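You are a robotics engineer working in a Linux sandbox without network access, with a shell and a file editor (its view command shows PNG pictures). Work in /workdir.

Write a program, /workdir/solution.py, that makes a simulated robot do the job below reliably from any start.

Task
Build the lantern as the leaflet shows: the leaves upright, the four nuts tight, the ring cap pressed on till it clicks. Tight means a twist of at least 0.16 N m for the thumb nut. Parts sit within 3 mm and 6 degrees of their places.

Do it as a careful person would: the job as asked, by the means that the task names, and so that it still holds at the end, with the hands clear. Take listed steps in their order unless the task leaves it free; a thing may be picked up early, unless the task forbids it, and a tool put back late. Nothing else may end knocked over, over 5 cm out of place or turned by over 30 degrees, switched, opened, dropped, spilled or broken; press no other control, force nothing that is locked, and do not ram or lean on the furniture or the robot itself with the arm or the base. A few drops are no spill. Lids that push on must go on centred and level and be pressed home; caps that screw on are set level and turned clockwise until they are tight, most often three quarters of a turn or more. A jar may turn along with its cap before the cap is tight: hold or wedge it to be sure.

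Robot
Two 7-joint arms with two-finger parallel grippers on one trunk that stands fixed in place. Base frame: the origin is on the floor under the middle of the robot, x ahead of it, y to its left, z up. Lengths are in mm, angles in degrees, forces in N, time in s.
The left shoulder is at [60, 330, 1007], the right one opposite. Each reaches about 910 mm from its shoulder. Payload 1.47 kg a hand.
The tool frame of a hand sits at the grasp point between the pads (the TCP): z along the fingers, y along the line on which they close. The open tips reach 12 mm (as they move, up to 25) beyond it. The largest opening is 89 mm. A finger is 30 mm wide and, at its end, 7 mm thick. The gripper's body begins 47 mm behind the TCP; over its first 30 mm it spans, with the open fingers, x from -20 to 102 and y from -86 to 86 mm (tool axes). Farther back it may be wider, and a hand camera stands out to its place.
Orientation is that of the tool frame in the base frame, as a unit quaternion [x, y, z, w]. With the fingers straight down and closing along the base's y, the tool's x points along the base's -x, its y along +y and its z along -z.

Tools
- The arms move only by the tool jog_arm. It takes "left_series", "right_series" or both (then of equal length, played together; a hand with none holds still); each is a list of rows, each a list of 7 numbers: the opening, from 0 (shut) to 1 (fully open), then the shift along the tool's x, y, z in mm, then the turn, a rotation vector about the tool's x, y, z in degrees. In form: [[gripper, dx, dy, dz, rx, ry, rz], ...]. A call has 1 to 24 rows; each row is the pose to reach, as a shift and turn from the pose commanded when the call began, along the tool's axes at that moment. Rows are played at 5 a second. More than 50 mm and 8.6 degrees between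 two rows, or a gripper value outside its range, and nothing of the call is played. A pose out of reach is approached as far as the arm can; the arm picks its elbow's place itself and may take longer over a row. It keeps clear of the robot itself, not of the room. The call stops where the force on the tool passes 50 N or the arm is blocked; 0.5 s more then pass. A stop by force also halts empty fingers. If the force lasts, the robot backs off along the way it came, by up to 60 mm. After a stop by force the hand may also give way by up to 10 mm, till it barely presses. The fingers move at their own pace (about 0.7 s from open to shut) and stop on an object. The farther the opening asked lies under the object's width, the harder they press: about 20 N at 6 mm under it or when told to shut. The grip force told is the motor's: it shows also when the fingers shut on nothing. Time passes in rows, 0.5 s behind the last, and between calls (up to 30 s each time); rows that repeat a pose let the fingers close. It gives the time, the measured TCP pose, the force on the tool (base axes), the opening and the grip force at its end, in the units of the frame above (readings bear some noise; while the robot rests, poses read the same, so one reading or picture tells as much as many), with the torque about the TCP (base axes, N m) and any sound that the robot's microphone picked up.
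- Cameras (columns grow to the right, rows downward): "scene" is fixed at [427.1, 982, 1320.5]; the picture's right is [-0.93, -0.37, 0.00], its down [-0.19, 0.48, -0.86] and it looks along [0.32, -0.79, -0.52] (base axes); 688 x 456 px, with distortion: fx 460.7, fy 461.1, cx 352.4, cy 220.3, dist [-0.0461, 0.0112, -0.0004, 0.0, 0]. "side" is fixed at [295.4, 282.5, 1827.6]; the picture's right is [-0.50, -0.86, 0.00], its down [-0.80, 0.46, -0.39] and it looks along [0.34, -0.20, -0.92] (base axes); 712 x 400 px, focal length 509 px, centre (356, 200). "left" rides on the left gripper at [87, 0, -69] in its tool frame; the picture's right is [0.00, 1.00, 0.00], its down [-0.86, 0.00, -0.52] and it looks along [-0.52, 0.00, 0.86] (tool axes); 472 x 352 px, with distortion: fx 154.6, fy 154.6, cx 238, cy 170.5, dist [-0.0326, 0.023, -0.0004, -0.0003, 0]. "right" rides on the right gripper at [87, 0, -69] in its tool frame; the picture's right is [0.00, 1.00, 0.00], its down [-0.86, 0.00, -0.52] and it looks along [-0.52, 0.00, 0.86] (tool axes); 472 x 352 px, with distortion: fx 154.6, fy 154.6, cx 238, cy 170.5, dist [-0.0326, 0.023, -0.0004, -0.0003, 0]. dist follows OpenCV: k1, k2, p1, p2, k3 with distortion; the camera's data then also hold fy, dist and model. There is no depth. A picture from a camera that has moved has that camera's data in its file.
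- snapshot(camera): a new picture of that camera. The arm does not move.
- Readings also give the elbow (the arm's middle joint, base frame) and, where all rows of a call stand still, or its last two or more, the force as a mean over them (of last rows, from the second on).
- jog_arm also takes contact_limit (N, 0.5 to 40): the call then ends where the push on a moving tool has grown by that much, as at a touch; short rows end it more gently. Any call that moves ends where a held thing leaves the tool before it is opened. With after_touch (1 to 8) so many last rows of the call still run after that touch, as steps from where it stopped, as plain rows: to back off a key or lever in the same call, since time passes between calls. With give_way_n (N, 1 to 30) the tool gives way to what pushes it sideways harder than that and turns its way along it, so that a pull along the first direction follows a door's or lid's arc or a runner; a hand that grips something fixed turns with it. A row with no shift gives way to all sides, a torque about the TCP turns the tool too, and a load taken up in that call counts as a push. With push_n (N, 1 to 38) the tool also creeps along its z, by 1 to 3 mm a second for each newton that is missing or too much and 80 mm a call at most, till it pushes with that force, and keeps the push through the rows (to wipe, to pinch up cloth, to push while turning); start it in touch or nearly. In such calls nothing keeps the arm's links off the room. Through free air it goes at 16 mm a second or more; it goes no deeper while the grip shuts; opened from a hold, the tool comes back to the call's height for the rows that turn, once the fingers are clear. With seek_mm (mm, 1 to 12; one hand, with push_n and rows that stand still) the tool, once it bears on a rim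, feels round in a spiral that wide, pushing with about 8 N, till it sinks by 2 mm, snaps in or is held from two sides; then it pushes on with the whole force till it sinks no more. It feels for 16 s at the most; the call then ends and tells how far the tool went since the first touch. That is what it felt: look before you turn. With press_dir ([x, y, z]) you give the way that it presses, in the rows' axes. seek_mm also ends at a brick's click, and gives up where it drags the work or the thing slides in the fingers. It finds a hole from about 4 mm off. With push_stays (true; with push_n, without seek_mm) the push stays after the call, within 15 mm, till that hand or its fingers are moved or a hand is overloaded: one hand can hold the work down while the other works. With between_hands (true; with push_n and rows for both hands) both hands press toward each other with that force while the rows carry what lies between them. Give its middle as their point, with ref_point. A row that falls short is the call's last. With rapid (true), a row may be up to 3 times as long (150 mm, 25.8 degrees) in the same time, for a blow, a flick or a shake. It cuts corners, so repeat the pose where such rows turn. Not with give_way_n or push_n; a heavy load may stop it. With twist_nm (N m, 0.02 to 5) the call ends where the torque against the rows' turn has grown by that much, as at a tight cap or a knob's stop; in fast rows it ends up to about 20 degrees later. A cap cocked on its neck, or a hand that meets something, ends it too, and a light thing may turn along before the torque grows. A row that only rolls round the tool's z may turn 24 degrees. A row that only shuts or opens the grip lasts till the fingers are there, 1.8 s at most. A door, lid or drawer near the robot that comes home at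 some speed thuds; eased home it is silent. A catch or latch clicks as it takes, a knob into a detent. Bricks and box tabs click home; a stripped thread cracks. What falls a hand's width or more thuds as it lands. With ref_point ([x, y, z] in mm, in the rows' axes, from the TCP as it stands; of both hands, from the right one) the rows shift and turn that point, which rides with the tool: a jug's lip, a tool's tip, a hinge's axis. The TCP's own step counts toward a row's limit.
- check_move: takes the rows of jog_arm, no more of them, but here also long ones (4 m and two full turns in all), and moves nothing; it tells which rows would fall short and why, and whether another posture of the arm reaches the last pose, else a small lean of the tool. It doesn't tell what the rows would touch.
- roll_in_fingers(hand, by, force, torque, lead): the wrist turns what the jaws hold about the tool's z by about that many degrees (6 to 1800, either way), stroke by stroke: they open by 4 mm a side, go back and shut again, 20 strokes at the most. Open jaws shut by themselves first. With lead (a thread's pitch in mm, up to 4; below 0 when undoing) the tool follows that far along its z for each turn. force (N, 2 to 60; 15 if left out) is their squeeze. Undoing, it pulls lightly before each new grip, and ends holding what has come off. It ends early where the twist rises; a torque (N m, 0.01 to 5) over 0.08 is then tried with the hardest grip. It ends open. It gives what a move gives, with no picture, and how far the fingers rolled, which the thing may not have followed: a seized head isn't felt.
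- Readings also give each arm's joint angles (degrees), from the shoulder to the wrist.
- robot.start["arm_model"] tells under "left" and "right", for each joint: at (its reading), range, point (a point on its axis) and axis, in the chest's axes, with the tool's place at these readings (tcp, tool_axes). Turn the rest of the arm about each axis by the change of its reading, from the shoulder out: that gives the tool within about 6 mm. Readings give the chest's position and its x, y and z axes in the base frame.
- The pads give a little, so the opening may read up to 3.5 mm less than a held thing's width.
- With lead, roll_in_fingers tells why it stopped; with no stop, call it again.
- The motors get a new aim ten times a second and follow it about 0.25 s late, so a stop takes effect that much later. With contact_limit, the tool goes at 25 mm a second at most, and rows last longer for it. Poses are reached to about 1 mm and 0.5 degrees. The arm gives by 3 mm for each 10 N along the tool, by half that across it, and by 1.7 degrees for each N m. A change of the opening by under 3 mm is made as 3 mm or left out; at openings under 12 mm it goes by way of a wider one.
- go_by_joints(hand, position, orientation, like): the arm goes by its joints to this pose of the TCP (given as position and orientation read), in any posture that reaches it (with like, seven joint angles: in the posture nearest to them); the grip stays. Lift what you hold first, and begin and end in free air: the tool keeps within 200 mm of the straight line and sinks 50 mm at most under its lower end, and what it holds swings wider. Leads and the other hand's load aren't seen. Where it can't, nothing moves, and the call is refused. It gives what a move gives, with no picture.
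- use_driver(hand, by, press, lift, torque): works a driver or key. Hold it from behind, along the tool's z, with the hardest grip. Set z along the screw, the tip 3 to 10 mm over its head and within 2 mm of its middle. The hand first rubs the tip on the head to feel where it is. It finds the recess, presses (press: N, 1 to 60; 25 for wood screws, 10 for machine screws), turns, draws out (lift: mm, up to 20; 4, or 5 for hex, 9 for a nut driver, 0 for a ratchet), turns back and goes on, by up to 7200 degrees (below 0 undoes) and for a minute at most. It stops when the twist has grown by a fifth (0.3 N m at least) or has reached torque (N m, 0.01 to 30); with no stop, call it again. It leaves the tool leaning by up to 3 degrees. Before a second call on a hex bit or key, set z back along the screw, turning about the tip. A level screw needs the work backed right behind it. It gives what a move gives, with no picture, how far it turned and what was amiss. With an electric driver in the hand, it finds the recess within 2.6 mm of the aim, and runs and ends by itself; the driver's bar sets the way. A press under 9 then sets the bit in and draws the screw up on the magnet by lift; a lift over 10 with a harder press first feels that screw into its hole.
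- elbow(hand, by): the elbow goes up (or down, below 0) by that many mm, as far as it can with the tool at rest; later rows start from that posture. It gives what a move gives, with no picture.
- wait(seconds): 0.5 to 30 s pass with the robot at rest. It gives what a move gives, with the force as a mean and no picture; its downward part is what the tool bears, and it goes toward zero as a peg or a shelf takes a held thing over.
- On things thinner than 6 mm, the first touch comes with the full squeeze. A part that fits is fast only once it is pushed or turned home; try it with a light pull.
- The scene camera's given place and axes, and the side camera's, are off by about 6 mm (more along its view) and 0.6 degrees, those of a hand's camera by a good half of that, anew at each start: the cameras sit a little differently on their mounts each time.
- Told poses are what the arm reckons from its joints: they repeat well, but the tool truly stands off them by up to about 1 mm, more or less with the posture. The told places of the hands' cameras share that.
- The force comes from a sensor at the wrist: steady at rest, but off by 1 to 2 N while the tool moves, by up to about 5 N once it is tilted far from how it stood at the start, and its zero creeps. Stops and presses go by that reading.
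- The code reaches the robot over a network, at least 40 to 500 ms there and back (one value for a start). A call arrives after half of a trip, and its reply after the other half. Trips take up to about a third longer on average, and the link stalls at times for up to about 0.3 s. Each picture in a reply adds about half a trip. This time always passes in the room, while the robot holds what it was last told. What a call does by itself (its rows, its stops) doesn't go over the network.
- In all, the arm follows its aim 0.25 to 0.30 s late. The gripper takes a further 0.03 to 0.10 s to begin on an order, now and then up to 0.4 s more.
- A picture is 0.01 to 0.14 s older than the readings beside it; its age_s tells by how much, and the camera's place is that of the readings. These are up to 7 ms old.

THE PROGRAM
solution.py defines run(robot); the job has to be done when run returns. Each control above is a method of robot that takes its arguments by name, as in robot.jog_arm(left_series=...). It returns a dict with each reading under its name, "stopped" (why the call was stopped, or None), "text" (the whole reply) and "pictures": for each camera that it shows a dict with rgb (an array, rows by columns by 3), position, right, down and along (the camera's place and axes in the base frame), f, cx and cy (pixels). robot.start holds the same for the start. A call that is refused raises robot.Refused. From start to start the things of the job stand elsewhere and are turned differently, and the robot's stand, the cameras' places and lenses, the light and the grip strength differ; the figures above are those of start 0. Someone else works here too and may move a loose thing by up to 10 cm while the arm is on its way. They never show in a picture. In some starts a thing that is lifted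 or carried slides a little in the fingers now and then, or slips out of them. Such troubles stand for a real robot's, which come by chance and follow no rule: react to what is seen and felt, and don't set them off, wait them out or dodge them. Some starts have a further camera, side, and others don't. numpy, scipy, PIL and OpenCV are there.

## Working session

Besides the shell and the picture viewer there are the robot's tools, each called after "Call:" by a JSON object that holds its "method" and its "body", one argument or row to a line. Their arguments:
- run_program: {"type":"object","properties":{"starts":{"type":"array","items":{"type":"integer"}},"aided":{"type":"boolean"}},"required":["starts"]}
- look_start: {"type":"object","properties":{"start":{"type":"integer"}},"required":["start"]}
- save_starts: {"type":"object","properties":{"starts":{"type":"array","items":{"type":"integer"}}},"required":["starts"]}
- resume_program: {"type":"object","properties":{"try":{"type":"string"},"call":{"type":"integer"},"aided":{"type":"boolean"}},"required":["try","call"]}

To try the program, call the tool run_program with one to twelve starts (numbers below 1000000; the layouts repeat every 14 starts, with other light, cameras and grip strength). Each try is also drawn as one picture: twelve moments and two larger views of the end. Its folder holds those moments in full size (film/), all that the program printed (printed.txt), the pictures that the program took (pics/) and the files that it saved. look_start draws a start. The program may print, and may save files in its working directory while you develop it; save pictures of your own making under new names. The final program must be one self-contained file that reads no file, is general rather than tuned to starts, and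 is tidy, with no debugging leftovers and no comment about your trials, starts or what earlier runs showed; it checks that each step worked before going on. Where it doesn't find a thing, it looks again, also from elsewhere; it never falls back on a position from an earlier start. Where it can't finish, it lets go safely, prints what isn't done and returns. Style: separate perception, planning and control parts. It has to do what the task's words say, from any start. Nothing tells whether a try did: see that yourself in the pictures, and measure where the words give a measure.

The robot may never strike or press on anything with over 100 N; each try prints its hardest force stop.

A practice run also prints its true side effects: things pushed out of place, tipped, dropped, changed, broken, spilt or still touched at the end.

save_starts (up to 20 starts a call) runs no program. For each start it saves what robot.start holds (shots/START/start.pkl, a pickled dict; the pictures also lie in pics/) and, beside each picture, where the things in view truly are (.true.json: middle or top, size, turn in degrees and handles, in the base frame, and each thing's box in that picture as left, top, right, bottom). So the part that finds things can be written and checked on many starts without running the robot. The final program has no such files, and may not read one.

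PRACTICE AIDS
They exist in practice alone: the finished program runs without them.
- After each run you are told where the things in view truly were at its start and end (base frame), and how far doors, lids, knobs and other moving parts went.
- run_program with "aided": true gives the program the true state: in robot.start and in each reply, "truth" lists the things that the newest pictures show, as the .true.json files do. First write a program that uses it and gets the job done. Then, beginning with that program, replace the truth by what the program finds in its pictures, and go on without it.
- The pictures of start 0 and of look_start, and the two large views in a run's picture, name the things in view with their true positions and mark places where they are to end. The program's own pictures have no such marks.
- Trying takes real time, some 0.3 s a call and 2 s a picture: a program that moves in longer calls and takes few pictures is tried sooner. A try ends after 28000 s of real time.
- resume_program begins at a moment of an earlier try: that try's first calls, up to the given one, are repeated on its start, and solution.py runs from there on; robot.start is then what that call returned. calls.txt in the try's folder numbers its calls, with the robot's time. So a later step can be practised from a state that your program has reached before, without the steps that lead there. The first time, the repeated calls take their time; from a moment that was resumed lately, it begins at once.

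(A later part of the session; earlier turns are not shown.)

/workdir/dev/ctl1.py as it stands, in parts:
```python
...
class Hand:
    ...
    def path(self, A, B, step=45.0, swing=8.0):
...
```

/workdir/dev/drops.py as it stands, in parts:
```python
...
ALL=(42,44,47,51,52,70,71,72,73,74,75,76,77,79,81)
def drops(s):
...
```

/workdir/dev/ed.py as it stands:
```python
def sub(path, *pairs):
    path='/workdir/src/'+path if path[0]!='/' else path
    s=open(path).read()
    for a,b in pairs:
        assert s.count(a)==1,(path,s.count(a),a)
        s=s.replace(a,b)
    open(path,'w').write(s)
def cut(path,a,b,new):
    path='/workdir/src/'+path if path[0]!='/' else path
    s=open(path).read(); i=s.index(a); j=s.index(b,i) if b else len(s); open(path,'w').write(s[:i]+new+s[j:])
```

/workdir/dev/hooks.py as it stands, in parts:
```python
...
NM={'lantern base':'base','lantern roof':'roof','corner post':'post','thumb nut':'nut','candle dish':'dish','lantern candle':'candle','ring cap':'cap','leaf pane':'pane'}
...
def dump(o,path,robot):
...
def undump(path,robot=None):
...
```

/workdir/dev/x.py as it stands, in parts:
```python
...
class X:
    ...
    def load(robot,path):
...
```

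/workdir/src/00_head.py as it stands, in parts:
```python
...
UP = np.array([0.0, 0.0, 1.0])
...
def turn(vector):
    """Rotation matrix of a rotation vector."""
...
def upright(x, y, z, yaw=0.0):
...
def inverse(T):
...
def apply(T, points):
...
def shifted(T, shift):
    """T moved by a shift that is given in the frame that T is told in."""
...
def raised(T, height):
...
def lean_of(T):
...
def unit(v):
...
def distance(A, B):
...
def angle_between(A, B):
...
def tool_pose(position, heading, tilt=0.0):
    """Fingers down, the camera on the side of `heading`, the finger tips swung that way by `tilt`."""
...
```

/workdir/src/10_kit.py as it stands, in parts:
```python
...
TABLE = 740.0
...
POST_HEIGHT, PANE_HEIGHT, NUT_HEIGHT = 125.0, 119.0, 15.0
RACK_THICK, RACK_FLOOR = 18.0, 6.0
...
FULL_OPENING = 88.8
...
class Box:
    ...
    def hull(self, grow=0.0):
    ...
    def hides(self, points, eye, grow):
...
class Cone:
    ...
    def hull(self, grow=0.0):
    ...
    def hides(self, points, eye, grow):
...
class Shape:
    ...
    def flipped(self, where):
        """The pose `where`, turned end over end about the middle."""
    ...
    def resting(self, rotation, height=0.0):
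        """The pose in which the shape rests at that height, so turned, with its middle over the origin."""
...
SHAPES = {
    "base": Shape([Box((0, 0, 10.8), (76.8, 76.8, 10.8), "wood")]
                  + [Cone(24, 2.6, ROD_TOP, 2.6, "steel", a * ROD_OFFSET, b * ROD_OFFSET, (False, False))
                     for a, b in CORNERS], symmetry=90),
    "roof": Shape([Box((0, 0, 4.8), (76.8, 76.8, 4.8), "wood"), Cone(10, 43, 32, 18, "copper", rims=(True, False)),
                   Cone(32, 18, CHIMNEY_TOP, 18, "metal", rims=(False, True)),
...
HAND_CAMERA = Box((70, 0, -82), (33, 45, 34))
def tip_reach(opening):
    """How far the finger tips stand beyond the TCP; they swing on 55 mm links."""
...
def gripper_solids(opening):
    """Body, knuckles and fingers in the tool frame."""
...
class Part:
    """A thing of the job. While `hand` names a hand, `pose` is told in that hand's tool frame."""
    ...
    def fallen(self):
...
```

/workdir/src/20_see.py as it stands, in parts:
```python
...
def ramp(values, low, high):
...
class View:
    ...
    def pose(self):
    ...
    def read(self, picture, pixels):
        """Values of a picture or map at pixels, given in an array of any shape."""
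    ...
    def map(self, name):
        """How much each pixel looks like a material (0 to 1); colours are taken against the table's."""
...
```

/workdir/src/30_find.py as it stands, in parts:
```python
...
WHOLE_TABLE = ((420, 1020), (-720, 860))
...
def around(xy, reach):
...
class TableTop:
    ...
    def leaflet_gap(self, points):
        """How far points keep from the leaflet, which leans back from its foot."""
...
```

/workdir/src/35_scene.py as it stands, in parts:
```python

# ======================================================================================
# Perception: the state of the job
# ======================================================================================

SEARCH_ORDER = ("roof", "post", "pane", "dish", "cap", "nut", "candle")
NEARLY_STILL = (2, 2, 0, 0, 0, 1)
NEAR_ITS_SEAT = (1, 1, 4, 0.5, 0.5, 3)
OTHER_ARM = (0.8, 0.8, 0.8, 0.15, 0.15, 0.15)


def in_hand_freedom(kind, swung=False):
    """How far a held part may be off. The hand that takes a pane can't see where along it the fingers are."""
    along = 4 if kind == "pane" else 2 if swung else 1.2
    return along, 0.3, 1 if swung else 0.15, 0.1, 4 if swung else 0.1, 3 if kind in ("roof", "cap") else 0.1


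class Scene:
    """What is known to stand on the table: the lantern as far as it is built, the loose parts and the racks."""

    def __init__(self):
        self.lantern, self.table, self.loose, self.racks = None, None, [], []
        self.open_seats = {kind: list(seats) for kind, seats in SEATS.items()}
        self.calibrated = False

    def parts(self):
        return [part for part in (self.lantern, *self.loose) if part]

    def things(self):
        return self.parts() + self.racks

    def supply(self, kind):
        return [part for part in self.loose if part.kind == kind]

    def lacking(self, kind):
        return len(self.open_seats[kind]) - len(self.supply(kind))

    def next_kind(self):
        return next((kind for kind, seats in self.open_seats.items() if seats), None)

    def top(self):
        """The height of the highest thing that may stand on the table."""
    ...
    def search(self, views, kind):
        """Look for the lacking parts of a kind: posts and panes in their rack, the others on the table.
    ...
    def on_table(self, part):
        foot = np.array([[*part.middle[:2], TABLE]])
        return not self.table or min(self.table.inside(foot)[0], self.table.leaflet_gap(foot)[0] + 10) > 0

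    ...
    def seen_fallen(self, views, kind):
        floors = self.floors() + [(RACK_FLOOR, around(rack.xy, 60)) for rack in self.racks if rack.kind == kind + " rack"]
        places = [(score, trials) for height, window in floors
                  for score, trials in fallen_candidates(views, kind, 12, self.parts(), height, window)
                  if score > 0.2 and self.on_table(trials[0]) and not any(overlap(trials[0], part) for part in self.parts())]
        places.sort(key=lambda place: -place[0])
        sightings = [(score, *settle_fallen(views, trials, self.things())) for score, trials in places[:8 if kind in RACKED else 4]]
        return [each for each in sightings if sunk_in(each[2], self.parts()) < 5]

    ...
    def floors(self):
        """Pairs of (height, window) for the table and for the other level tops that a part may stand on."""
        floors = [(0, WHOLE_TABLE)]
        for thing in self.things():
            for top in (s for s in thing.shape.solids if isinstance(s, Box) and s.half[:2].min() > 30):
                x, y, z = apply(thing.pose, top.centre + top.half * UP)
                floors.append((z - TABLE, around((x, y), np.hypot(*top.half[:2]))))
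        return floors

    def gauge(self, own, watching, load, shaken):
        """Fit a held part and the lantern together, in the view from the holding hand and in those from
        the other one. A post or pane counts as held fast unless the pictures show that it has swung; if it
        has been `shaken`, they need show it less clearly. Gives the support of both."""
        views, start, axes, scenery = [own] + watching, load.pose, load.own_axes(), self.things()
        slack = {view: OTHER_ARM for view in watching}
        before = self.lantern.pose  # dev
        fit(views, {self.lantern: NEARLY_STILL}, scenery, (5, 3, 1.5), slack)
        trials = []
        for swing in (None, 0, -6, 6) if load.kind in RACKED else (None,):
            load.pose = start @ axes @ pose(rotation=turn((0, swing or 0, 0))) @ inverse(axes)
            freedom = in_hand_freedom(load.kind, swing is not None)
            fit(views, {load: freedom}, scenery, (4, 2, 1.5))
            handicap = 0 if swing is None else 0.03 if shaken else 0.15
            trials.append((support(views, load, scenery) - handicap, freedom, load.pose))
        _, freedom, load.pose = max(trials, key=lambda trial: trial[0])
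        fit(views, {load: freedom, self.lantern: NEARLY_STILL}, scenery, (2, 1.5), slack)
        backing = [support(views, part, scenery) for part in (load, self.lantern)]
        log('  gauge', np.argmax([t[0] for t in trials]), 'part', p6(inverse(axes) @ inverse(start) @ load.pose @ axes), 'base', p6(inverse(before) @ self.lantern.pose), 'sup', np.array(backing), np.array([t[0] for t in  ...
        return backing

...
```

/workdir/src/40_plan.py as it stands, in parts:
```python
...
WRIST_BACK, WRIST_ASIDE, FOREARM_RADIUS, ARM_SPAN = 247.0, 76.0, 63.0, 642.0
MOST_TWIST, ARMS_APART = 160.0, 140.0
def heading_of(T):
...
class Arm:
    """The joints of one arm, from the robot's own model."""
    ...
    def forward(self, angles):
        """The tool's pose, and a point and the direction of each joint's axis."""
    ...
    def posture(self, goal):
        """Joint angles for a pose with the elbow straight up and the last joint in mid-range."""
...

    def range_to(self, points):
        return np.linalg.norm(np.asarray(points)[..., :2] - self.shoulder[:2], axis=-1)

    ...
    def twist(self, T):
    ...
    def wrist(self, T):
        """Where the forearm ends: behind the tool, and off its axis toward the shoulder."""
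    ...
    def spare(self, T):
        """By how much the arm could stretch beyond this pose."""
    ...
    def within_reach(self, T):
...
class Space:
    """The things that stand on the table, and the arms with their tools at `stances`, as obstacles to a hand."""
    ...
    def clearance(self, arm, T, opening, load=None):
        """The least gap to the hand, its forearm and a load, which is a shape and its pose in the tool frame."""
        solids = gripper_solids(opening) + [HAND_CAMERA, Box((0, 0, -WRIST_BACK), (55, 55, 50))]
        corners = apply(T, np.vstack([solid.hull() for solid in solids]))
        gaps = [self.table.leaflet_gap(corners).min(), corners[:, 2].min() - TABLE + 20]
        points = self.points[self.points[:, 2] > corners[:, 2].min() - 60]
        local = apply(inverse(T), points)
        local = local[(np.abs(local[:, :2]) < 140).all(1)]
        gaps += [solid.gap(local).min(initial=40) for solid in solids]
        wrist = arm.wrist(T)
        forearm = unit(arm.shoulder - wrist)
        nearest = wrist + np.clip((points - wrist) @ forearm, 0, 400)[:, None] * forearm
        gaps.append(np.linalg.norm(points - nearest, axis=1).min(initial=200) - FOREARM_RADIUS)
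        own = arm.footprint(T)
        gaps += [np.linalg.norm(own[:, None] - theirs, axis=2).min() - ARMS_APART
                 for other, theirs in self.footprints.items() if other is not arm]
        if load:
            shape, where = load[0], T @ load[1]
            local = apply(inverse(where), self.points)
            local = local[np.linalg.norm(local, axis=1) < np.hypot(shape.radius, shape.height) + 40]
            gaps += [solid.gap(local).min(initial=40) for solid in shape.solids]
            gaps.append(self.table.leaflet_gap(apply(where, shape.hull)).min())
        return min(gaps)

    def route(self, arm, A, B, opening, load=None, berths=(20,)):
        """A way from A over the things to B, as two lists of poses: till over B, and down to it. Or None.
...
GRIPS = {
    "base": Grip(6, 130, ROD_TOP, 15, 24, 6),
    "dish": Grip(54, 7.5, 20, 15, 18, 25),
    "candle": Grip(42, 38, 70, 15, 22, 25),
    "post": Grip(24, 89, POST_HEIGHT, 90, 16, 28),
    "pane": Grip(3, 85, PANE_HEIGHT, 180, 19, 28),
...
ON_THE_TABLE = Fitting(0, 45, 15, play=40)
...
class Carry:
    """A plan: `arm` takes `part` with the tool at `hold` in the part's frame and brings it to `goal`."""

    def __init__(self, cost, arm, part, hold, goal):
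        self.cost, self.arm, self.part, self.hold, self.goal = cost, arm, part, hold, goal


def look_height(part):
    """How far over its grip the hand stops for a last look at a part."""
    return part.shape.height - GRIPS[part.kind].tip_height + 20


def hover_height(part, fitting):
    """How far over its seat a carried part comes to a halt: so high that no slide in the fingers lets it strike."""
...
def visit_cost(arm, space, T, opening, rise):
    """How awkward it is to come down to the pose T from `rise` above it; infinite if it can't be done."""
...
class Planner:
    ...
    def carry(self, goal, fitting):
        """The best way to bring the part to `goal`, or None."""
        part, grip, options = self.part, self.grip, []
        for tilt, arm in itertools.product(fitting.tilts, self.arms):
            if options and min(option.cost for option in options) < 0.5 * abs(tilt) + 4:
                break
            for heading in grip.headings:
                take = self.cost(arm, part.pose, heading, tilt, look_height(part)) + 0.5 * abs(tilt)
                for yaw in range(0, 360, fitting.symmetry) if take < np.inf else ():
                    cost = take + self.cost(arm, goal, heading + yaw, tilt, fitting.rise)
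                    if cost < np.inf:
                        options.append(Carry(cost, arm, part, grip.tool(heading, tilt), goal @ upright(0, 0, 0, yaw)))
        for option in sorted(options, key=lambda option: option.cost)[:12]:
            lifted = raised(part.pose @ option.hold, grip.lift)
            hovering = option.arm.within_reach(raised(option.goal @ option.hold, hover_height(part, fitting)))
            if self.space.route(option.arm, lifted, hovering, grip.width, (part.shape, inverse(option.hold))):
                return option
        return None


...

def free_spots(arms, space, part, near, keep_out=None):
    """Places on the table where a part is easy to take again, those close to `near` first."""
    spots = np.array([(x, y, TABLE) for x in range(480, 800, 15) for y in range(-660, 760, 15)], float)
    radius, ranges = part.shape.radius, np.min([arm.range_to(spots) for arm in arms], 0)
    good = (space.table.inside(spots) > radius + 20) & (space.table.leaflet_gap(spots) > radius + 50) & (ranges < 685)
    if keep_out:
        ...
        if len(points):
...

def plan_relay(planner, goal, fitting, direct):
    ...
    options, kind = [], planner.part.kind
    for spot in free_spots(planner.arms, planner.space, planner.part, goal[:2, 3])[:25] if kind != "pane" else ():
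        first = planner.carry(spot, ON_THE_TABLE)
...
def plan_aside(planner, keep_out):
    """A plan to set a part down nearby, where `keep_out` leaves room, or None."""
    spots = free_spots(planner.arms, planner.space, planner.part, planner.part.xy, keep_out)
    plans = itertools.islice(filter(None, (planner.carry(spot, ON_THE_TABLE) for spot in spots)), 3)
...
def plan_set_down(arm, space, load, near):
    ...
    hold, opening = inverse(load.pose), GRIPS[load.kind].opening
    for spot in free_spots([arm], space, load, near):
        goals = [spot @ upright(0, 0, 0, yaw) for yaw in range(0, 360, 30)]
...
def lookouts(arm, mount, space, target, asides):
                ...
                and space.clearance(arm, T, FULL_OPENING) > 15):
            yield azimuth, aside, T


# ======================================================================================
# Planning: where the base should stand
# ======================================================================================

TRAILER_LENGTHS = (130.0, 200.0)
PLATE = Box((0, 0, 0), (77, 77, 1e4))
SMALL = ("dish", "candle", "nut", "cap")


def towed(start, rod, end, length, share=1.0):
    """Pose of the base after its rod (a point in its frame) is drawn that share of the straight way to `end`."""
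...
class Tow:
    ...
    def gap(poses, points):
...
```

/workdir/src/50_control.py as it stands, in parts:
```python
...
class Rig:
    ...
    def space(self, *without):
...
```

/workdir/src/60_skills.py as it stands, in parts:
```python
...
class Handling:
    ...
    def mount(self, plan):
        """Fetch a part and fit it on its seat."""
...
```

```bash
cd /workdir && cat > /tmp/e4.py <<'EOF'
exec(open('/workdir/dev/ed.py').read())
sub('35_scene.py',
('''NEARLY_STILL =''','''OUT_OF_REACH = 900.0
NEARLY_STILL ='''),
('''self.table.leaflet_gap(foot)[0] + 10) > 0''','''self.table.leaflet_gap(foot)[0], OUT_OF_REACH - foot[0, 0]) > 0'''),
('''        floors = self.floors() + [(RACK_FLOOR, around(rack.xy, 60)) for rack in self.racks if rack.kind == kind + " rack"]
''','''        floors = self.floors() + [(RACK_FLOOR, window) for height, window in self.floors() if height == RACK_THICK and kind == "pane"]
'''))
cut('35_scene.py','        floors = [(0, WHOLE_TABLE)]\n','    def gauge(','''        tops = []
        for thing in self.things():
            for top in (s for s in thing.shape.solids if isinstance(s, Box) and s.half[:2].min() > 30):
                middle = apply(thing.pose, top.centre + top.half * UP)
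                if all(np.linalg.norm((middle - other) * (1, 1, 50)) > 110 for other in tops):
                    tops.append(middle)
        return [(0, WHOLE_TABLE)] + [(round(z - TABLE), around((x, y), 150)) for x, y, z in tops]

''')
sub('40_plan.py',
('''    def range_to(self, points):''','''    def attains(self, T):
        """Whether the joints' ranges allow this pose."""
        reached = self.forward(self.posture(T))[0]
        return distance(reached, T) < 3 and angle_between(reached, T) < 1

    def range_to(self, points):'''),
('''        corners = apply(T, np.vstack([solid.hull() for solid in solids]))
        gaps = [self.table.leaflet_gap(corners).min(), corners[:, 2].min() - TABLE + 20]
''','''        corners, wrist = apply(T, np.vstack([solid.hull() for solid in solids])), arm.wrist(T)
        gaps = [self.table.leaflet_gap(corners).min(), 10 * (corners[:, 2].min() - TABLE), wrist[2] - FOREARM_RADIUS - TABLE,
                apply(T, HAND_CAMERA.hull())[:, 2].min() - TABLE]
'''),
('''        wrist = arm.wrist(T)
        forearm =''','''        forearm ='''),
('''    """A plan: `arm` takes `part` with the tool at `hold` in the part's frame and brings it to `goal`."""

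    def __init__(self, cost, arm, part, hold, goal):
        self.cost, self.arm, self.part, self.hold, self.goal = cost, arm, part, hold, goal
''','''    """A plan: `arm` takes `part` with the tool at `hold` in the part's frame and brings it to `goal`."""

    def __init__(self, cost, arm, part, hold, goal, opening):
        self.cost, self.arm, self.part, self.hold, self.goal, self.opening = cost, arm, part, hold, goal, opening

    def has_route(self, space, hover):
        """Whether there is a way for the part from where it is lifted to that height over its goal."""
        grip = GRIPS[self.part.kind]
        lifted = raised(self.part.pose @ self.hold, grip.lift)
        hovering = self.arm.within_reach(raised(self.goal @ self.hold, hover))
        return bool(space.route(self.arm, lifted, hovering, grip.width, (self.part.shape, inverse(self.hold))))
'''),
('''    return part.shape.height - GRIPS[part.kind].tip_height + 20
''','''    return 55 if part.fallen else part.shape.height - GRIPS[part.kind].tip_height + 20
'''),
('''goal @ upright(0, 0, 0, yaw)))
        for option in sorted(options, key=lambda option: option.cost)[:12]:
            lifted = raised(part.pose @ option.hold, grip.lift)
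            hovering = option.arm.within_reach(raised(option.goal @ option.hold, hover_height(part, fitting)))
            if self.space.route(option.arm, lifted, hovering, grip.width, (part.shape, inverse(option.hold))):
                return option
        return None
''','''goal @ upright(0, 0, 0, yaw), grip.opening))
        options.sort(key=lambda option: option.cost)
        return next((option for option in options[:12] if option.has_route(self.space, hover_height(part, fitting))), None)
'''),
('''def free_spots(arms, space, part, near, keep_out=None):
    """Places on the table where a part is easy to take again, those close to `near` first."""''',
'''def free_spots(arms, space, radius, near, keep_out=None):
    """Places on the table where a part of that radius is easy to take again, those close to `near` first."""'''),
('''    radius, ranges = part.shape.radius, np.min([arm.range_to(spots) for arm in arms], 0)
''','''    ranges = np.min([arm.range_to(spots) for arm in arms], 0)
'''),
('''planner.space, planner.part, goal[:2, 3])''','''planner.space, planner.part.shape.radius, goal[:2, 3])'''),
('''planner.space, planner.part, planner.part.xy''','''planner.space, planner.part.shape.radius, planner.part.xy'''),
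('''free_spots([arm], space, load, near)''','''free_spots([arm], space, load.shape.radius, near)'''),
('''# ======================================================================================
# Planning: where to look from
''','''# ======================================================================================
# Planning: standing a fallen part up
# ======================================================================================

class Righting:
    """How a fallen part is taken: at which heights of its axis, and how far the tips reach past that axis;
    and with what lean and from how high it may be let go and still come to stand."""

    def __init__(self, waists, bite, lean, drop):
        self.waists, self.bite, self.lean, self.drop = waists, bite, lean, drop


RIGHTINGS = {
    "post": Righting((95, 75, 108), 14, 0, 0),
    "candle": Righting((50, 35), 16, 4, 0),
    "dish": Righting((10,), 9, 20, 6),
    "nut": Righting((10,), 7, 14, 6),
    "cap": Righting((4.5,), 7, 18, 7),
}
STEEPEST = 53.0


class SideGrip:
    """A way to take a fallen part. `frame` is the part's own, spun so that the fingers close along its y and come
    from its -x side, `swing` off its axis; `side` is 1 with the camera on the +x side and -1 with it opposite."""

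    def __init__(self, part, frame, swing, side, roll):
        self.part, self.frame, self.swing, self.side = part, frame, swing, side
        self.opening, self.cost = min(GRIPS[part.kind].opening + 0.6 * abs(roll), FULL_OPENING), 0.4 * abs(roll)

    def fingers_low(self, T):
        """The height of the fingers' lowest corner, open or shut."""
        return min(apply(T, gripper_solids(opening)[side].hull())[:, 2].min()
                   for opening in (self.opening, GRIPS[self.part.kind].width) for side in (2, 5))

    def holds(self):
        """Pairs of (cost, the tool's pose in the part's frame) that clear the table and the part, the firmest first."""
        part, how, found = self.part, RIGHTINGS[self.part.kind], []
        for (rank, waist), short, aside in itertools.product(enumerate(how.waists), (0, 2, 4, 8), (0, -4, 4, -8, 8)):
            hold = self.frame @ tool_pose(waist * UP, 90 - 90 * self.side, self.side * self.swing)
            hold = hold @ pose((aside, 0, how.bite - short - tip_reach(GRIPS[part.kind].width)))
            if how.bite - short >= 3 and self.fingers_low(part.pose @ hold) > TABLE + 1.5:
                found.append((2 * rank + 12 * short / how.bite + 0.4 * abs(aside), hold))
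        skin, solids = apply(part.pose, part.shape.skin), gripper_solids(self.opening) + [HAND_CAMERA]
        for cost, hold in sorted(found, key=lambda pair: pair[0]):
            passing = np.vstack([apply(inverse(raised(part.pose @ hold, rise)), skin) for rise in (0, 12, 24, 36)])
            if min(solid.gap(passing).min() for solid in solids) > 3:
                yield self.cost + cost, hold

    def laid(self, hold, lean):
        """The part's pose when it is let go over the origin with that lean, and how far it then drops."""
        rest = self.part.shape.resting(turn((0, lean, 0)) @ self.frame[:3, :3].T)
        drop = max(1.0 - self.fingers_low(rest @ hold), 0)
        return raised(rest, drop), drop


def side_grips(part):
    """The ways to take a fallen part. A post is the same at either end."""
    for end in [np.eye(4)] + [part.shape.flipped(np.eye(4))] * (part.kind == "post"):
        where = part.pose @ end
        lean, low_side = lean_of(where), np.degrees(np.arctan2(-where[2, 1], -where[2, 0]))
        spins = [(spin, 0) for spin in range(0, 360, 30)] if lean > 170 else [(low_side + roll, roll) for roll in (0, 12, -12, 24, -24)]
        for (spin, roll), tilt, side in itertools.product(spins, (52, 45, 38, 30, 15, 0, -20, -40), (1, -1)):
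            yield SideGrip(Part(part.kind, where), upright(0, 0, 0, spin), lean - tilt, side, roll)


def best_take(arm, space, grip):
    """The cost and the hold with which an arm best takes a part in this way, or None."""
    roughly = grip.part.pose @ grip.frame @ tool_pose(grip.part.shape.middle, 90 - 90 * grip.side, grip.side * grip.swing)
    if arm.spare(roughly) < -45 or abs(arm.twist(roughly)) > MOST_TWIST + 5:
        return None
    takes = [(cost + visit_cost(arm, space, grip.part.pose @ hold, grip.opening, look_height(grip.part)), hold)
             for cost, hold in itertools.islice(grip.holds(), 24)]
    cost, hold = min(takes, key=lambda take: take[0], default=(np.inf, None))
    return (cost, hold) if cost < np.inf else None


def plan_turn(arms, space, part, leans, radius):
    """Plans to take a fallen part and put it on a free spot with one of these leans, the best first."""
    how, takes, plans = RIGHTINGS[part.kind], [], []
    for grip, arm in itertools.product(sorted(side_grips(part), key=lambda grip: grip.cost), arms):
        if len(takes) < 16 and min(abs(grip.swing - lean) for lean in leans) < STEEPEST:
            take = best_take(arm, space, grip)
            takes += [(*take, arm, grip)] if take else []
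    spots = {arm: free_spots([arm], space, radius, arm.shoulder[:2] + 500 * unit(part.xy - arm.shoulder[:2]))[:8] for arm in arms}
    for (take_cost, hold, arm, grip), lean in itertools.product(sorted(takes, key=lambda take: take[0])[:8], leans):
        rest, drop = grip.laid(hold, lean)
        if abs(grip.swing - lean) > STEEPEST or drop > max(how.drop, 3):
            continue
        for spot, yaw in itertools.product(spots[arm], range(0, 360, 30)):
            goal = spot @ upright(0, 0, 0, yaw) @ rest
            cost = take_cost + 2 * drop + 0.5 * (lean - leans[0]) + 0.2 * abs(grip.swing - lean)
            cost += visit_cost(arm, space, goal @ hold, grip.opening, 55)
            if cost < np.inf:
                end = inverse(part.pose) @ grip.part.pose
                plans.append(Carry(cost, arm, part, end @ hold, goal @ inverse(end), grip.opening))
    for plan in sorted(plans, key=lambda plan: plan.cost):
        if (plan.arm.attains(part.pose @ plan.hold) and plan.arm.attains(plan.goal @ plan.hold)
                and plan.has_route(space, ON_THE_TABLE.rise)):
            yield plan


def plan_righting(arms, space, part):
    """A plan to stand a fallen part up, or else to lay it down so that it can be stood up next. Or None."""
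    most = RIGHTINGS[part.kind].lean
    stand_up = lambda fallen: next(plan_turn(arms, space, fallen, sorted({0, most / 2, most}), fallen.shape.radius + 10), None)
    direct = stand_up(part)
    if direct:
        return direct
    lying = (110,) if part.kind == "cap" else (90,)
    for plan in itertools.islice(plan_turn(arms, space, part, lying, np.linalg.norm(part.shape.middle) + 15), 12):
        if stand_up(Part(part.kind, shifted(part.shape.resting(plan.goal[:3, :3], TABLE), (*apply(plan.goal, part.shape.middle)[:2], 0)))):
            return plan
    return None


# ======================================================================================
# Planning: where to look from
'''),
('''            yield azimuth, aside, T
''','''            yield azimuth, aside, T


def close_lookouts(arm, mount, space, part):
    """The same for looks at a small part from just over it, with the camera's distance."""
    for heading, tilt, above in itertools.product(range(0, 360, 30), (0, 25), (40, 90, 150)):
        T = arm.within_reach(tool_pose(part.middle + (part.shape.radius + above) * UP, heading, tilt))
        target, sight = apply(inverse(T), [part.middle]), (T @ mount)[:3, 3] - part.middle
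        hidden = any(solid.hides(target, mount[:3, 3], 15)[0] for solid in gripper_solids(FULL_OPENING))
        if (not hidden and unit(-sight) @ (T @ mount)[:3, 2] > 0.77 and abs(arm.twist(T)) < MOST_TWIST
                and space.clearance(arm, T, FULL_OPENING) > 15):
            yield np.degrees(np.arctan2(sight[1], sight[0])), 2 * np.linalg.norm(sight), T
'''))
EOF
python3 /tmp/e4.py; cat > dev/t_right.py <<'EOF'
exec(open('/workdir/dev/drops.py').read().split("if __name__")[0])
import pickle
st=pickle.load(open('/workdir/shots/0/start.pkl','rb')); arms=[Arm(st,s) for s in ('right','left')]
kinds=sys.argv[1].split(',')
for s in map(int,sys.argv[2:]) if len(sys.argv)>2 else ALL:
    cache='/workdir/dev/cache/found_%d_%s.pkl'%(s,'_'.join(kinds)); import os
    if os.path.exists(cache): sc=undump(cache)
    else:
        d=drops(s); sc=d['scene']; vs=d['views']+sum(d['close'],[])
        for p in sc.parts()+sc.racks: p.shape=SHAPES[p.kind]
        for kind in filter(sc.lacking,SEARCH_ORDER):
            if kind in kinds and any(NM[t['name']]==kind and t['tilt']>15 and t['centre'][2]>700 for t in d['true']): sc.search(vs,kind)
        os.makedirs('/workdir/dev/cache',exist_ok=True); dump(sc,cache,None)
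    for part in [p for p in sc.loose if p.fallen]:
        sp=Space([t for t in sc.things() if t is not part],sc.table,{a:a.park for a in arms}); t0=time.time(); plan=plan_righting(arms,sp,part)
        desc=lambda T:'head %.0f tilt %.0f twist %.0f spare %.0f'%(heading_of(T),(180-lean_of(T))*np.sign(T[2,0]),plan.arm.twist(T),plan.arm.spare(T))
        print(s,part.kind,part.middle.round(0),'lean %.0f'%lean_of(part.pose),'%.0fs'%(time.time()-t0),plan and '%s cost %.0f open %.0f | take %s | put %s at %s lean %.0f'%(plan.arm.side,plan.cost,plan.opening,desc(part.pose@plan.hold),desc(plan.goal@plan.hold),plan.goal[:3,3].round(0),lean_of(plan.goal)),flush=True)
EOF
export OMP_NUM_THREADS=1; (timeout 560 python3 dev/t_right.py post > /tmp/o1 2>&1 & timeout 560 python3 dev/t_right.py candle,cap,nut > /tmp/o2 2>&1; wait); cat /tmp/o1 /tmp/o2
```

```text
42 post [ 618. -273.  769.] lean 90 37s None
47 post [ 618. -285.  764.] lean 100 10s right cost 29 open 54 | take head 86 tilt 55 twist 85 spare 205 | put head -0 tilt -28 twist -5 spare 90 at [ 540. -285.  865.] lean 180
47 post [ 742. -244.  757.] lean 86 3s right cost 39 open 40 | take head -42 tilt 45 twist -53 spare 146 | put head -90 tilt -41 twist -78 spare 164 at [ 540. -420.  740.] lean 0
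51 post [592. -26. 751.] lean 90 4s left cost 23 open 40 | take head -9 tilt 52 twist 26 spare 229 | put head -90 tilt -38 twist -76 spare 160 at [540. 225. 740.] lean 0
52 post [ 759. -154.  758.] lean 85 13s right cost 20 open 47 | take head -10 tilt -12 twist -24 spare 24 | put head 0 tilt 5 twist -3 spare 225 at [ 647. -300.  754.] lean 90
71 post [ 824. -247.  751.] lean 90 1s None
74 post [ 645. -422.  770.] lean 90 24s None
42 candle [519. 107. 761.] lean 90 11s right cost 15 open 64 | take head 124 tilt 52 twist 82 spare 79 | put head -90 tilt -38 twist -77 spare 165 at [ 540. -435.  740.] lean 0
47 candle [565. 525. 760.] lean 91 21s left cost 2 open 64 | take head 83 tilt 0 twist 63 spare 183 | put head 30 tilt -1 twist 3 spare 173 at [585. 602. 761.] lean 90
51 nut [576. 267. 769.] lean 90 3s left cost 32 open 42 | take head -5 tilt -30 twist 2 spare 54 | put head -0 tilt 46 twist 2 spare 362 at [553. 315. 747.] lean 14
52 candle [809. 163. 780.] lean 90 1s None
70 cap [763. 171. 759.] lean 114 1s None
70 candle [510.  85. 760.] lean 90 9s left cost 30 open 64 | take head -8 tilt -38 twist 20 spare 43 | put head -30 tilt 52 twist -0 spare 270 at [585.  30. 740.] lean 0
71 nut [729. 319. 751.] lean 90 0s None
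71 nut [589. 282. 745.] lean 180 0s None
73 candle [647. 178. 770.] lean 82 13s left cost 19 open 71 | take head 4 tilt 23 twist 18 spare 159 | put head 30 tilt 12 twist 7 spare 216 at [525. 522. 760.] lean 90
74 nut [746. 171. 745.] lean 180 0s None
74 nut [676. -64. 745.] lean 180 0s None
74 candle [765. 457. 761.] lean 89 8s left cost 11 open 64 | take head 5 tilt 52 twist -5 spare 162 | put head 90 tilt -37 twist 78 spare 176 at [540. 420. 740.] lean 0
76 candle [529. 574. 761.] lean 90 9s left cost 28 open 64 | take head 54 tilt -38 twist 26 spare 32 | put head 30 tilt 52 twist -1 spare 313 at [540. 615. 740.] lean 0
77 candle [756. 300. 761.] lean 89 17s left cost 10 open 64 | take head -79 tilt -0 twist -77 spare 24 | put head 30 tilt 1 twist -1 spare 152 at [585. 648. 761.] lean 90
79 candle [735. 615. 761.] lean 90 11s left cost 38 open 71 | take head -10 tilt 23 twist -33 spare 26 | put head -30 tilt 20 twist 6 spare 188 at [525. -12. 760.] lean 90
81 nut [644. 324. 751.] lean 90 1s None
```

```bash
cd /workdir && cat > /tmp/e5.py <<'EOF'
exec(open('/workdir/dev/ed.py').read())
cut('40_plan.py','class Righting:','def plan_righting(','''class Righting:
    """How a fallen part is taken: between which heights of its axis, and how well within the pads these should lie;
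    and with what lean and from how high it may be let go and still come to stand."""

    def __init__(self, sections, bite, lean, drop):
        self.sections, self.bite, self.lean, self.drop = sections, bite, lean, drop


RIGHTINGS = {
    "post": Righting(((80, 100), (55, 75), (100, 120)), 10, 0, 0),
    "candle": Righting(((42, 62), (25, 45)), 10, 4, 0),
    "dish": Righting(((0, 20),), 5, 20, 6),
    "nut": Righting(((4.5, NUT_HEIGHT),), 4, 16, 7),
    "cap": Righting(((0, 9),), 4, 20, 8),
}
STEEPEST = 53.0
PAD_HALF_WIDTH = 15.0


class SideGrip:
    """A way to take a fallen part and to put it down with another `lean`. `frame` is the part's own, spun so
    that the fingers close along its y and come from its -x side, `swing` off its axis; `side` is 1 with the
    camera on the +x side and -1 with it opposite. The closing line is off the level by `roll`."""

    def __init__(self, part, frame, swing, side, roll, lean):
        self.part, self.how, self.width = part, RIGHTINGS[part.kind], GRIPS[part.kind].width
        self.axes = frame @ tool_pose((0, 0, 0), 90 - 90 * side, side * swing)
        self.rest = part.shape.resting(turn((0, lean, 0)) @ frame[:3, :3].T)
        self.opening = min(GRIPS[part.kind].opening + 0.6 * abs(roll), FULL_OPENING)
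        self.cost = 0.4 * abs(roll) + 0.2 * abs(swing - lean) + 0.5 * (lean if lean < 45 else 0)

    def holds(self):
        """Triples of (cost, the tool's pose in the part's frame, by how much the part drops when it is let go)
        for the firmest holds at which the fingers clear the table and what else the part may lie on."""
        part, how = self.part, self.how
        shifts = np.array([(aside, 0, bite) for aside in range(-14, 15) for bite in range(-3, 18)], float)
        fingers = np.vstack([gripper_solids(opening)[k].hull() for opening in (self.opening, self.width) for k in (2, 5)])
        skin = apply(part.pose, part.shape.skin)
        for rank, section in enumerate(how.sections):
            tips = shifted(self.axes, np.mean(section) * UP)
            tool = tips @ pose(-tip_reach(self.width) * UP)
            line = apply(inverse(tips), np.linspace(*section, 9)[:, None] * UP)[None] - shifts[:, None]
            firmness = ramp(np.minimum(PAD_HALF_WIDTH - np.abs(line[..., 0]), -line[..., 2]), 0, how.bite).mean(1)
            taking, putting = (apply(T @ tool, fingers)[:, 2].min() + shifts @ (T @ tool)[2, :3] for T in (part.pose, self.rest))
            drop = np.maximum(1 - putting, 0)
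            cost = np.where((firmness > 0.3) & (drop <= how.drop), 25 * (1 - firmness) + drop + 0.1 * shifts[:, 2], np.inf)
            floors = (max(TABLE + 1.5, skin[:, 2].min() + over) for over in (-20, 3, 9))
            for k in {np.argmin(np.where(taking > floor, cost, 1e9)) for floor in floors}:
                hold = tool @ pose(shifts[k])
                passing = np.vstack([apply(inverse(raised(part.pose @ hold, rise)), skin) for rise in (0, 12, 24, 36)])
                if (cost[k] < np.inf and taking[k] > TABLE + 1.5
                        and min(solid.gap(passing).min() for solid in gripper_solids(self.opening) + [HAND_CAMERA]) > 3):
                    yield self.cost + cost[k] + 2 * rank, hold, drop[k]

    def best_take(self, arm, space):
        """The best of these holds for an arm, with the cost of getting there added, or None."""
        roughly = self.part.pose @ shifted(self.axes, self.part.shape.middle)
        if arm.spare(roughly) < -45 or abs(arm.twist(roughly)) > MOST_TWIST + 5:
            return None
        takes = [(cost + visit_cost(arm, space, self.part.pose @ hold, self.opening, look_height(self.part)), hold, drop)
                 for cost, hold, drop in self.holds()]
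        return min((take for take in takes if take[0] < np.inf), key=lambda take: take[0], default=None)


def side_grips(part, leans):
    """The ways to take a fallen part and put it down with one of these leans. A post is the same at either end."""
    for where in [part.pose] + [part.shape.flipped(part.pose)] * (part.kind == "post"):
        low_side = np.degrees(np.arctan2(-where[2, 1], -where[2, 0]))
        spins = [(low_side + roll, roll) for roll in (0, 12, -12, 24, -24)]
        if lean_of(where) > 170:
            spins = [(spin, 0) for spin in range(0, 360, 30)]
        for (spin, roll), tilt, side, lean in itertools.product(spins, (52, 45, 38, 30, 15, 0, -20, -40), (1, -1), leans):
            if abs(lean_of(where) - tilt - lean) < STEEPEST:
                yield SideGrip(Part(part.kind, where), upright(0, 0, 0, spin), lean_of(where) - tilt, side, roll, lean)


def plan_turn(arms, space, part, leans, radius):
    """Plans to take a fallen part and put it on a free spot with one of these leans, the best first."""
    grips = sorted(side_grips(part, leans), key=lambda grip: grip.cost)
    takes = ((grip.best_take(arm, space), arm, grip) for grip, arm in itertools.product(grips, arms))
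    takes = sorted(itertools.islice((each for each in takes if each[0]), 24), key=lambda each: each[0][0])
    spots = {arm: free_spots([arm], space, radius, arm.shoulder[:2] + 500 * unit(part.xy - arm.shoulder[:2]))[:8] for arm in arms}
    for first in range(0, len(takes), 4):
        plans = []
        for (take_cost, hold, drop), arm, grip in takes[first:first + 4]:
            end = inverse(part.pose) @ grip.part.pose
            for spot, yaw in itertools.product(spots[arm], range(0, 360, 30)):
                goal = spot @ upright(0, 0, drop, yaw) @ grip.rest
                cost = take_cost + visit_cost(arm, space, goal @ hold, grip.opening, ON_THE_TABLE.rise)
                if cost < np.inf:
                    plans.append(Carry(cost, arm, part, end @ hold, goal @ inverse(end), grip.opening))
        for plan in sorted(plans, key=lambda plan: plan.cost)[:40]:
            if (plan.arm.attains(part.pose @ plan.hold) and plan.arm.attains(plan.goal @ plan.hold)
                    and plan.has_route(space, ON_THE_TABLE.rise)):
                yield plan


''')
sub('/workdir/dev/t_right.py',("sp=Space([t for t in sc.things() if t is not part]","sp=Space([t for t in sc.things() if t is not part and not (part.kind=='post' and t.kind=='post')]"))
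EOF
python3 /tmp/e5.py; export OMP_NUM_THREADS=1; (timeout 560 python3 dev/t_right.py post > /tmp/o1 2>&1 & timeout 560 python3 dev/t_right.py candle,cap,nut > /tmp/o2 2>&1; wait); cat /tmp/o1 /tmp/o2
```

```text
42 post [ 618. -273.  769.] lean 90 4s left cost 48 open 40 | take head -77 tilt 30 twist -31 spare 38 | put head 30 tilt 30 twist 5 spare 296 at [639. 616. 752.] lean 90
47 post [ 618. -285.  764.] lean 100 3s right cost 36 open 54 | take head 86 tilt 55 twist 85 spare 204 | put head -0 tilt -28 twist 2 spare 94 at [ 540. -345.  865.] lean 180
47 post [ 742. -244.  757.] lean 86 1s right cost 42 open 40 | take head -42 tilt 45 twist -53 spare 146 | put head -0 tilt -41 twist 0 spare 39 at [ 540. -330.  740.] lean 0
51 post [592. -26. 751.] lean 90 3s right cost 8 open 40 | take head -9 tilt 0 twist -40 spare 127 | put head 0 tilt 0 twist 2 spare 221 at [ 647. -345.  752.] lean 90
52 post [ 759. -154.  758.] lean 85 3s right cost 22 open 40 | take head -8 tilt 38 twist -23 spare 123 | put head 90 tilt -47 twist 80 spare 151 at [ 555. -255.  740.] lean 0
71 post [ 824. -247.  751.] lean 90 0s None
74 post [ 645. -422.  770.] lean 90 2s None
76 post [ 735. -227.  764.] lean 102 2s right cost 31 open 40 | take head 5 tilt 45 twist -4 spare 184 | put head -0 tilt -33 twist 7 spare 73 at [ 540. -390.  865.] lean 180
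77 post [ 736. -199.  764.] lean 100 5s right cost 41 open 40 | take head 84 tilt 45 twist 74 spare 56 | put head 0 tilt -35 twist -2 spare 68 at [ 540. -315.  865.] lean 180
81 post [616. -26. 752.] lean 90 2s left cost 28 open 40 | take head -76 tilt 52 twist -45 spare 184 | put head -90 tilt -38 twist -77 spare 166 at [540. 240. 740.] lean 0
42 candle [519. 107. 761.] lean 90 3s right cost 18 open 64 | take head 124 tilt 52 twist 82 spare 78 | put head -90 tilt -38 twist -77 spare 165 at [ 540. -435.  740.] lean 0
47 candle [565. 525. 760.] lean 91 10s left cost 8 open 64 | take head 83 tilt 0 twist 63 spare 184 | put head 30 tilt -1 twist 3 spare 175 at [585. 602. 761.] lean 90
51 nut [576. 267. 769.] lean 90 4s left cost 24 open 49 | take head -5 tilt -32 twist 1 spare 47 | put head -0 tilt 52 twist 2 spare 358 at [554. 315. 741.] lean 8
52 candle [809. 163. 780.] lean 90 1s None
70 cap [763. 171. 759.] lean 114 0s None
70 candle [510.  85. 760.] lean 90 3s left cost 37 open 64 | take head -8 tilt -38 twist 20 spare 40 | put head -30 tilt 52 twist -0 spare 264 at [585.  30. 740.] lean 0
71 nut [729. 319. 751.] lean 90 0s None
71 nut [589. 282. 745.] lean 180 0s None
73 candle [647. 178. 770.] lean 82 8s left cost 20 open 78 | take head 6 tilt 31 twist 21 spare 150 | put head 30 tilt 12 twist 7 spare 231 at [525. 522. 760.] lean 90
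74 nut [746. 171. 745.] lean 180 0s None
74 nut [676. -64. 745.] lean 180 0s None
74 candle [765. 457. 761.] lean 89 4s left cost 13 open 64 | take head 5 tilt 52 twist -5 spare 165 | put head 30 tilt -37 twist 19 spare 67 at [540. 420. 740.] lean 0
76 candle [529. 574. 761.] lean 90 3s left cost 56 open 64 | take head -126 tilt 45 twist -154 spare 2 | put head 90 tilt -45 twist 79 spare 160 at [540. 420. 740.] lean 0
77 candle [756. 300. 761.] lean 89 9s left cost 16 open 71 | take head -79 tilt -12 twist -76 spare 72 | put head 30 tilt 1 twist -1 spare 141 at [585. 648. 760.] lean 90
79 candle [735. 615. 761.] lean 90 7s left cost 40 open 71 | take head -10 tilt 23 twist -33 spare 27 | put head -30 tilt 20 twist 6 spare 189 at [525. -12. 760.] lean 90
81 nut [644. 324. 751.] lean 90 1s None
```

```bash
cd /workdir && cat > /tmp/t3.py <<'EOF'
exec(open('/workdir/dev/drops.py').read().split("if __name__")[0])
st=pickle.load(open('/workdir/shots/0/start.pkl','rb')); arms=[Arm(st,s) for s in ('right','left')]
import collections
for s,k in ((71,'candle_cap_nut'),(70,'candle_cap_nut'),(81,'candle_cap_nut'),(71,'post'),(74,'post'),(51,'post')):
    sc=undump('/workdir/dev/cache/found_%d_%s.pkl'%(s,k))
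    for part in [p for p in sc.loose if p.fallen and p.kind!='candle']:
        sp=Space([t for t in sc.things() if t is not part and not (part.kind=='post' and t.kind=='post')],sc.table,{a:a.park for a in arms})
        near=min((np.linalg.norm(apply(t.pose,t.shape.skin)[:,None]-apply(part.pose,part.shape.skin)[None],axis=2).min().round(),t.kind) for t in sc.things() if t is not part and not (part.kind=='post' and t.kind=='post'))
        for leans in ((0,RIGHTINGS[part.kind].lean),(90,)):
            c=collections.Counter()
            for g in side_grips(part,leans):
                c['grips']+=1; hs=list(g.holds()); c['with holds']+=bool(hs)
                for a in arms:
                    for cost,h,d in hs[:1]:
                        T=part.pose@inverse(part.pose)@g.part.pose@h
                        if a.spare(raised(T,55))>0 and a.spare(T)>0 and abs(a.twist(T))<160:
                            c['reach']+=1; cl=sp.clearance(a,T,g.opening); c['clear']+=cl>2; c['best']=max(c.get('best',-99),round(cl))
            print(s,part.kind,part.middle.round(0),'lean %.0f'%lean_of(part.pose),'axis',part.pose[:3,2],near,leans,dict(c))
EOF
OMP_NUM_THREADS=1 python3 /tmp/t3.py
```

```text
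71 nut [729. 319. 751.] lean 90 axis [0.92 0.38 0.  ] (np.float64(20.0), 'base') (0, 16) {'grips': 70, 'with holds': 22}
71 nut [729. 319. 751.] lean 90 axis [0.92 0.38 0.  ] (np.float64(20.0), 'base') (90,) {'grips': 80, 'with holds': 40, 'reach': 20, 'clear': np.int64(0), 'best': 2}
71 nut [589. 282. 745.] lean 180 axis [ 0.  0. -1.] (np.float64(29.0), 'base') (0, 16) {}
71 nut [589. 282. 745.] lean 180 axis [ 0.  0. -1.] (np.float64(29.0), 'base') (90,) {'grips': 72, 'with holds': 0}
70 cap [763. 171. 759.] lean 114 axis [ 0.84 -0.36 -0.41] (np.float64(2.0), 'base') (0, 20) {'grips': 20, 'with holds': 20}
70 cap [763. 171. 759.] lean 114 axis [ 0.84 -0.36 -0.41] (np.float64(2.0), 'base') (90,) {'grips': 70, 'with holds': 70, 'reach': 10, 'clear': np.int64(0), 'best': -5}
81 nut [644. 324. 751.] lean 90 axis [ 0.  1. -0.] (np.float64(5.0), 'pane rack') (0, 16) {'grips': 70, 'with holds': 22, 'reach': 22, 'clear': np.int64(0), 'best': -7}
81 nut [644. 324. 751.] lean 90 axis [ 0.  1. -0.] (np.float64(5.0), 'pane rack') (90,) {'grips': 80, 'with holds': 40, 'reach': 40, 'clear': np.int64(0), 'best': -1}
71 post [ 824. -247.  751.] lean 90 axis [-0.33  0.94  0.01] (np.float64(5.0), 'post rack') (0, 0) {'grips': 120, 'with holds': 24}
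71 post [ 824. -247.  751.] lean 90 axis [-0.33  0.94  0.01] (np.float64(5.0), 'post rack') (90,) {'grips': 160, 'with holds': 40, 'reach': 2, 'clear': np.int64(0), 'best': -4}
74 post [ 645. -422.  770.] lean 90 axis [ 0.84  0.54 -0.  ] (np.float64(1.0), 'post rack') (0, 0) {'grips': 120, 'with holds': 120, 'reach': 64, 'clear': np.int64(0), 'best': -2}
74 post [ 645. -422.  770.] lean 90 axis [ 0.84  0.54 -0.  ] (np.float64(1.0), 'post rack') (90,) {'grips': 160, 'with holds': 160, 'reach': 117, 'clear': np.int64(26), 'best': 5}
51 post [592. -26. 751.] lean 90 axis [-0.99  0.15  0.  ] (np.float64(4.0), 'nut') (0, 0) {'grips': 120, 'with holds': 0}
51 post [592. -26. 751.] lean 90 axis [-0.99  0.15  0.  ] (np.float64(4.0), 'nut') (90,) {'grips': 160, 'with holds': 24, 'reach': 42, 'clear': np.int64(41), 'best': 21}
```

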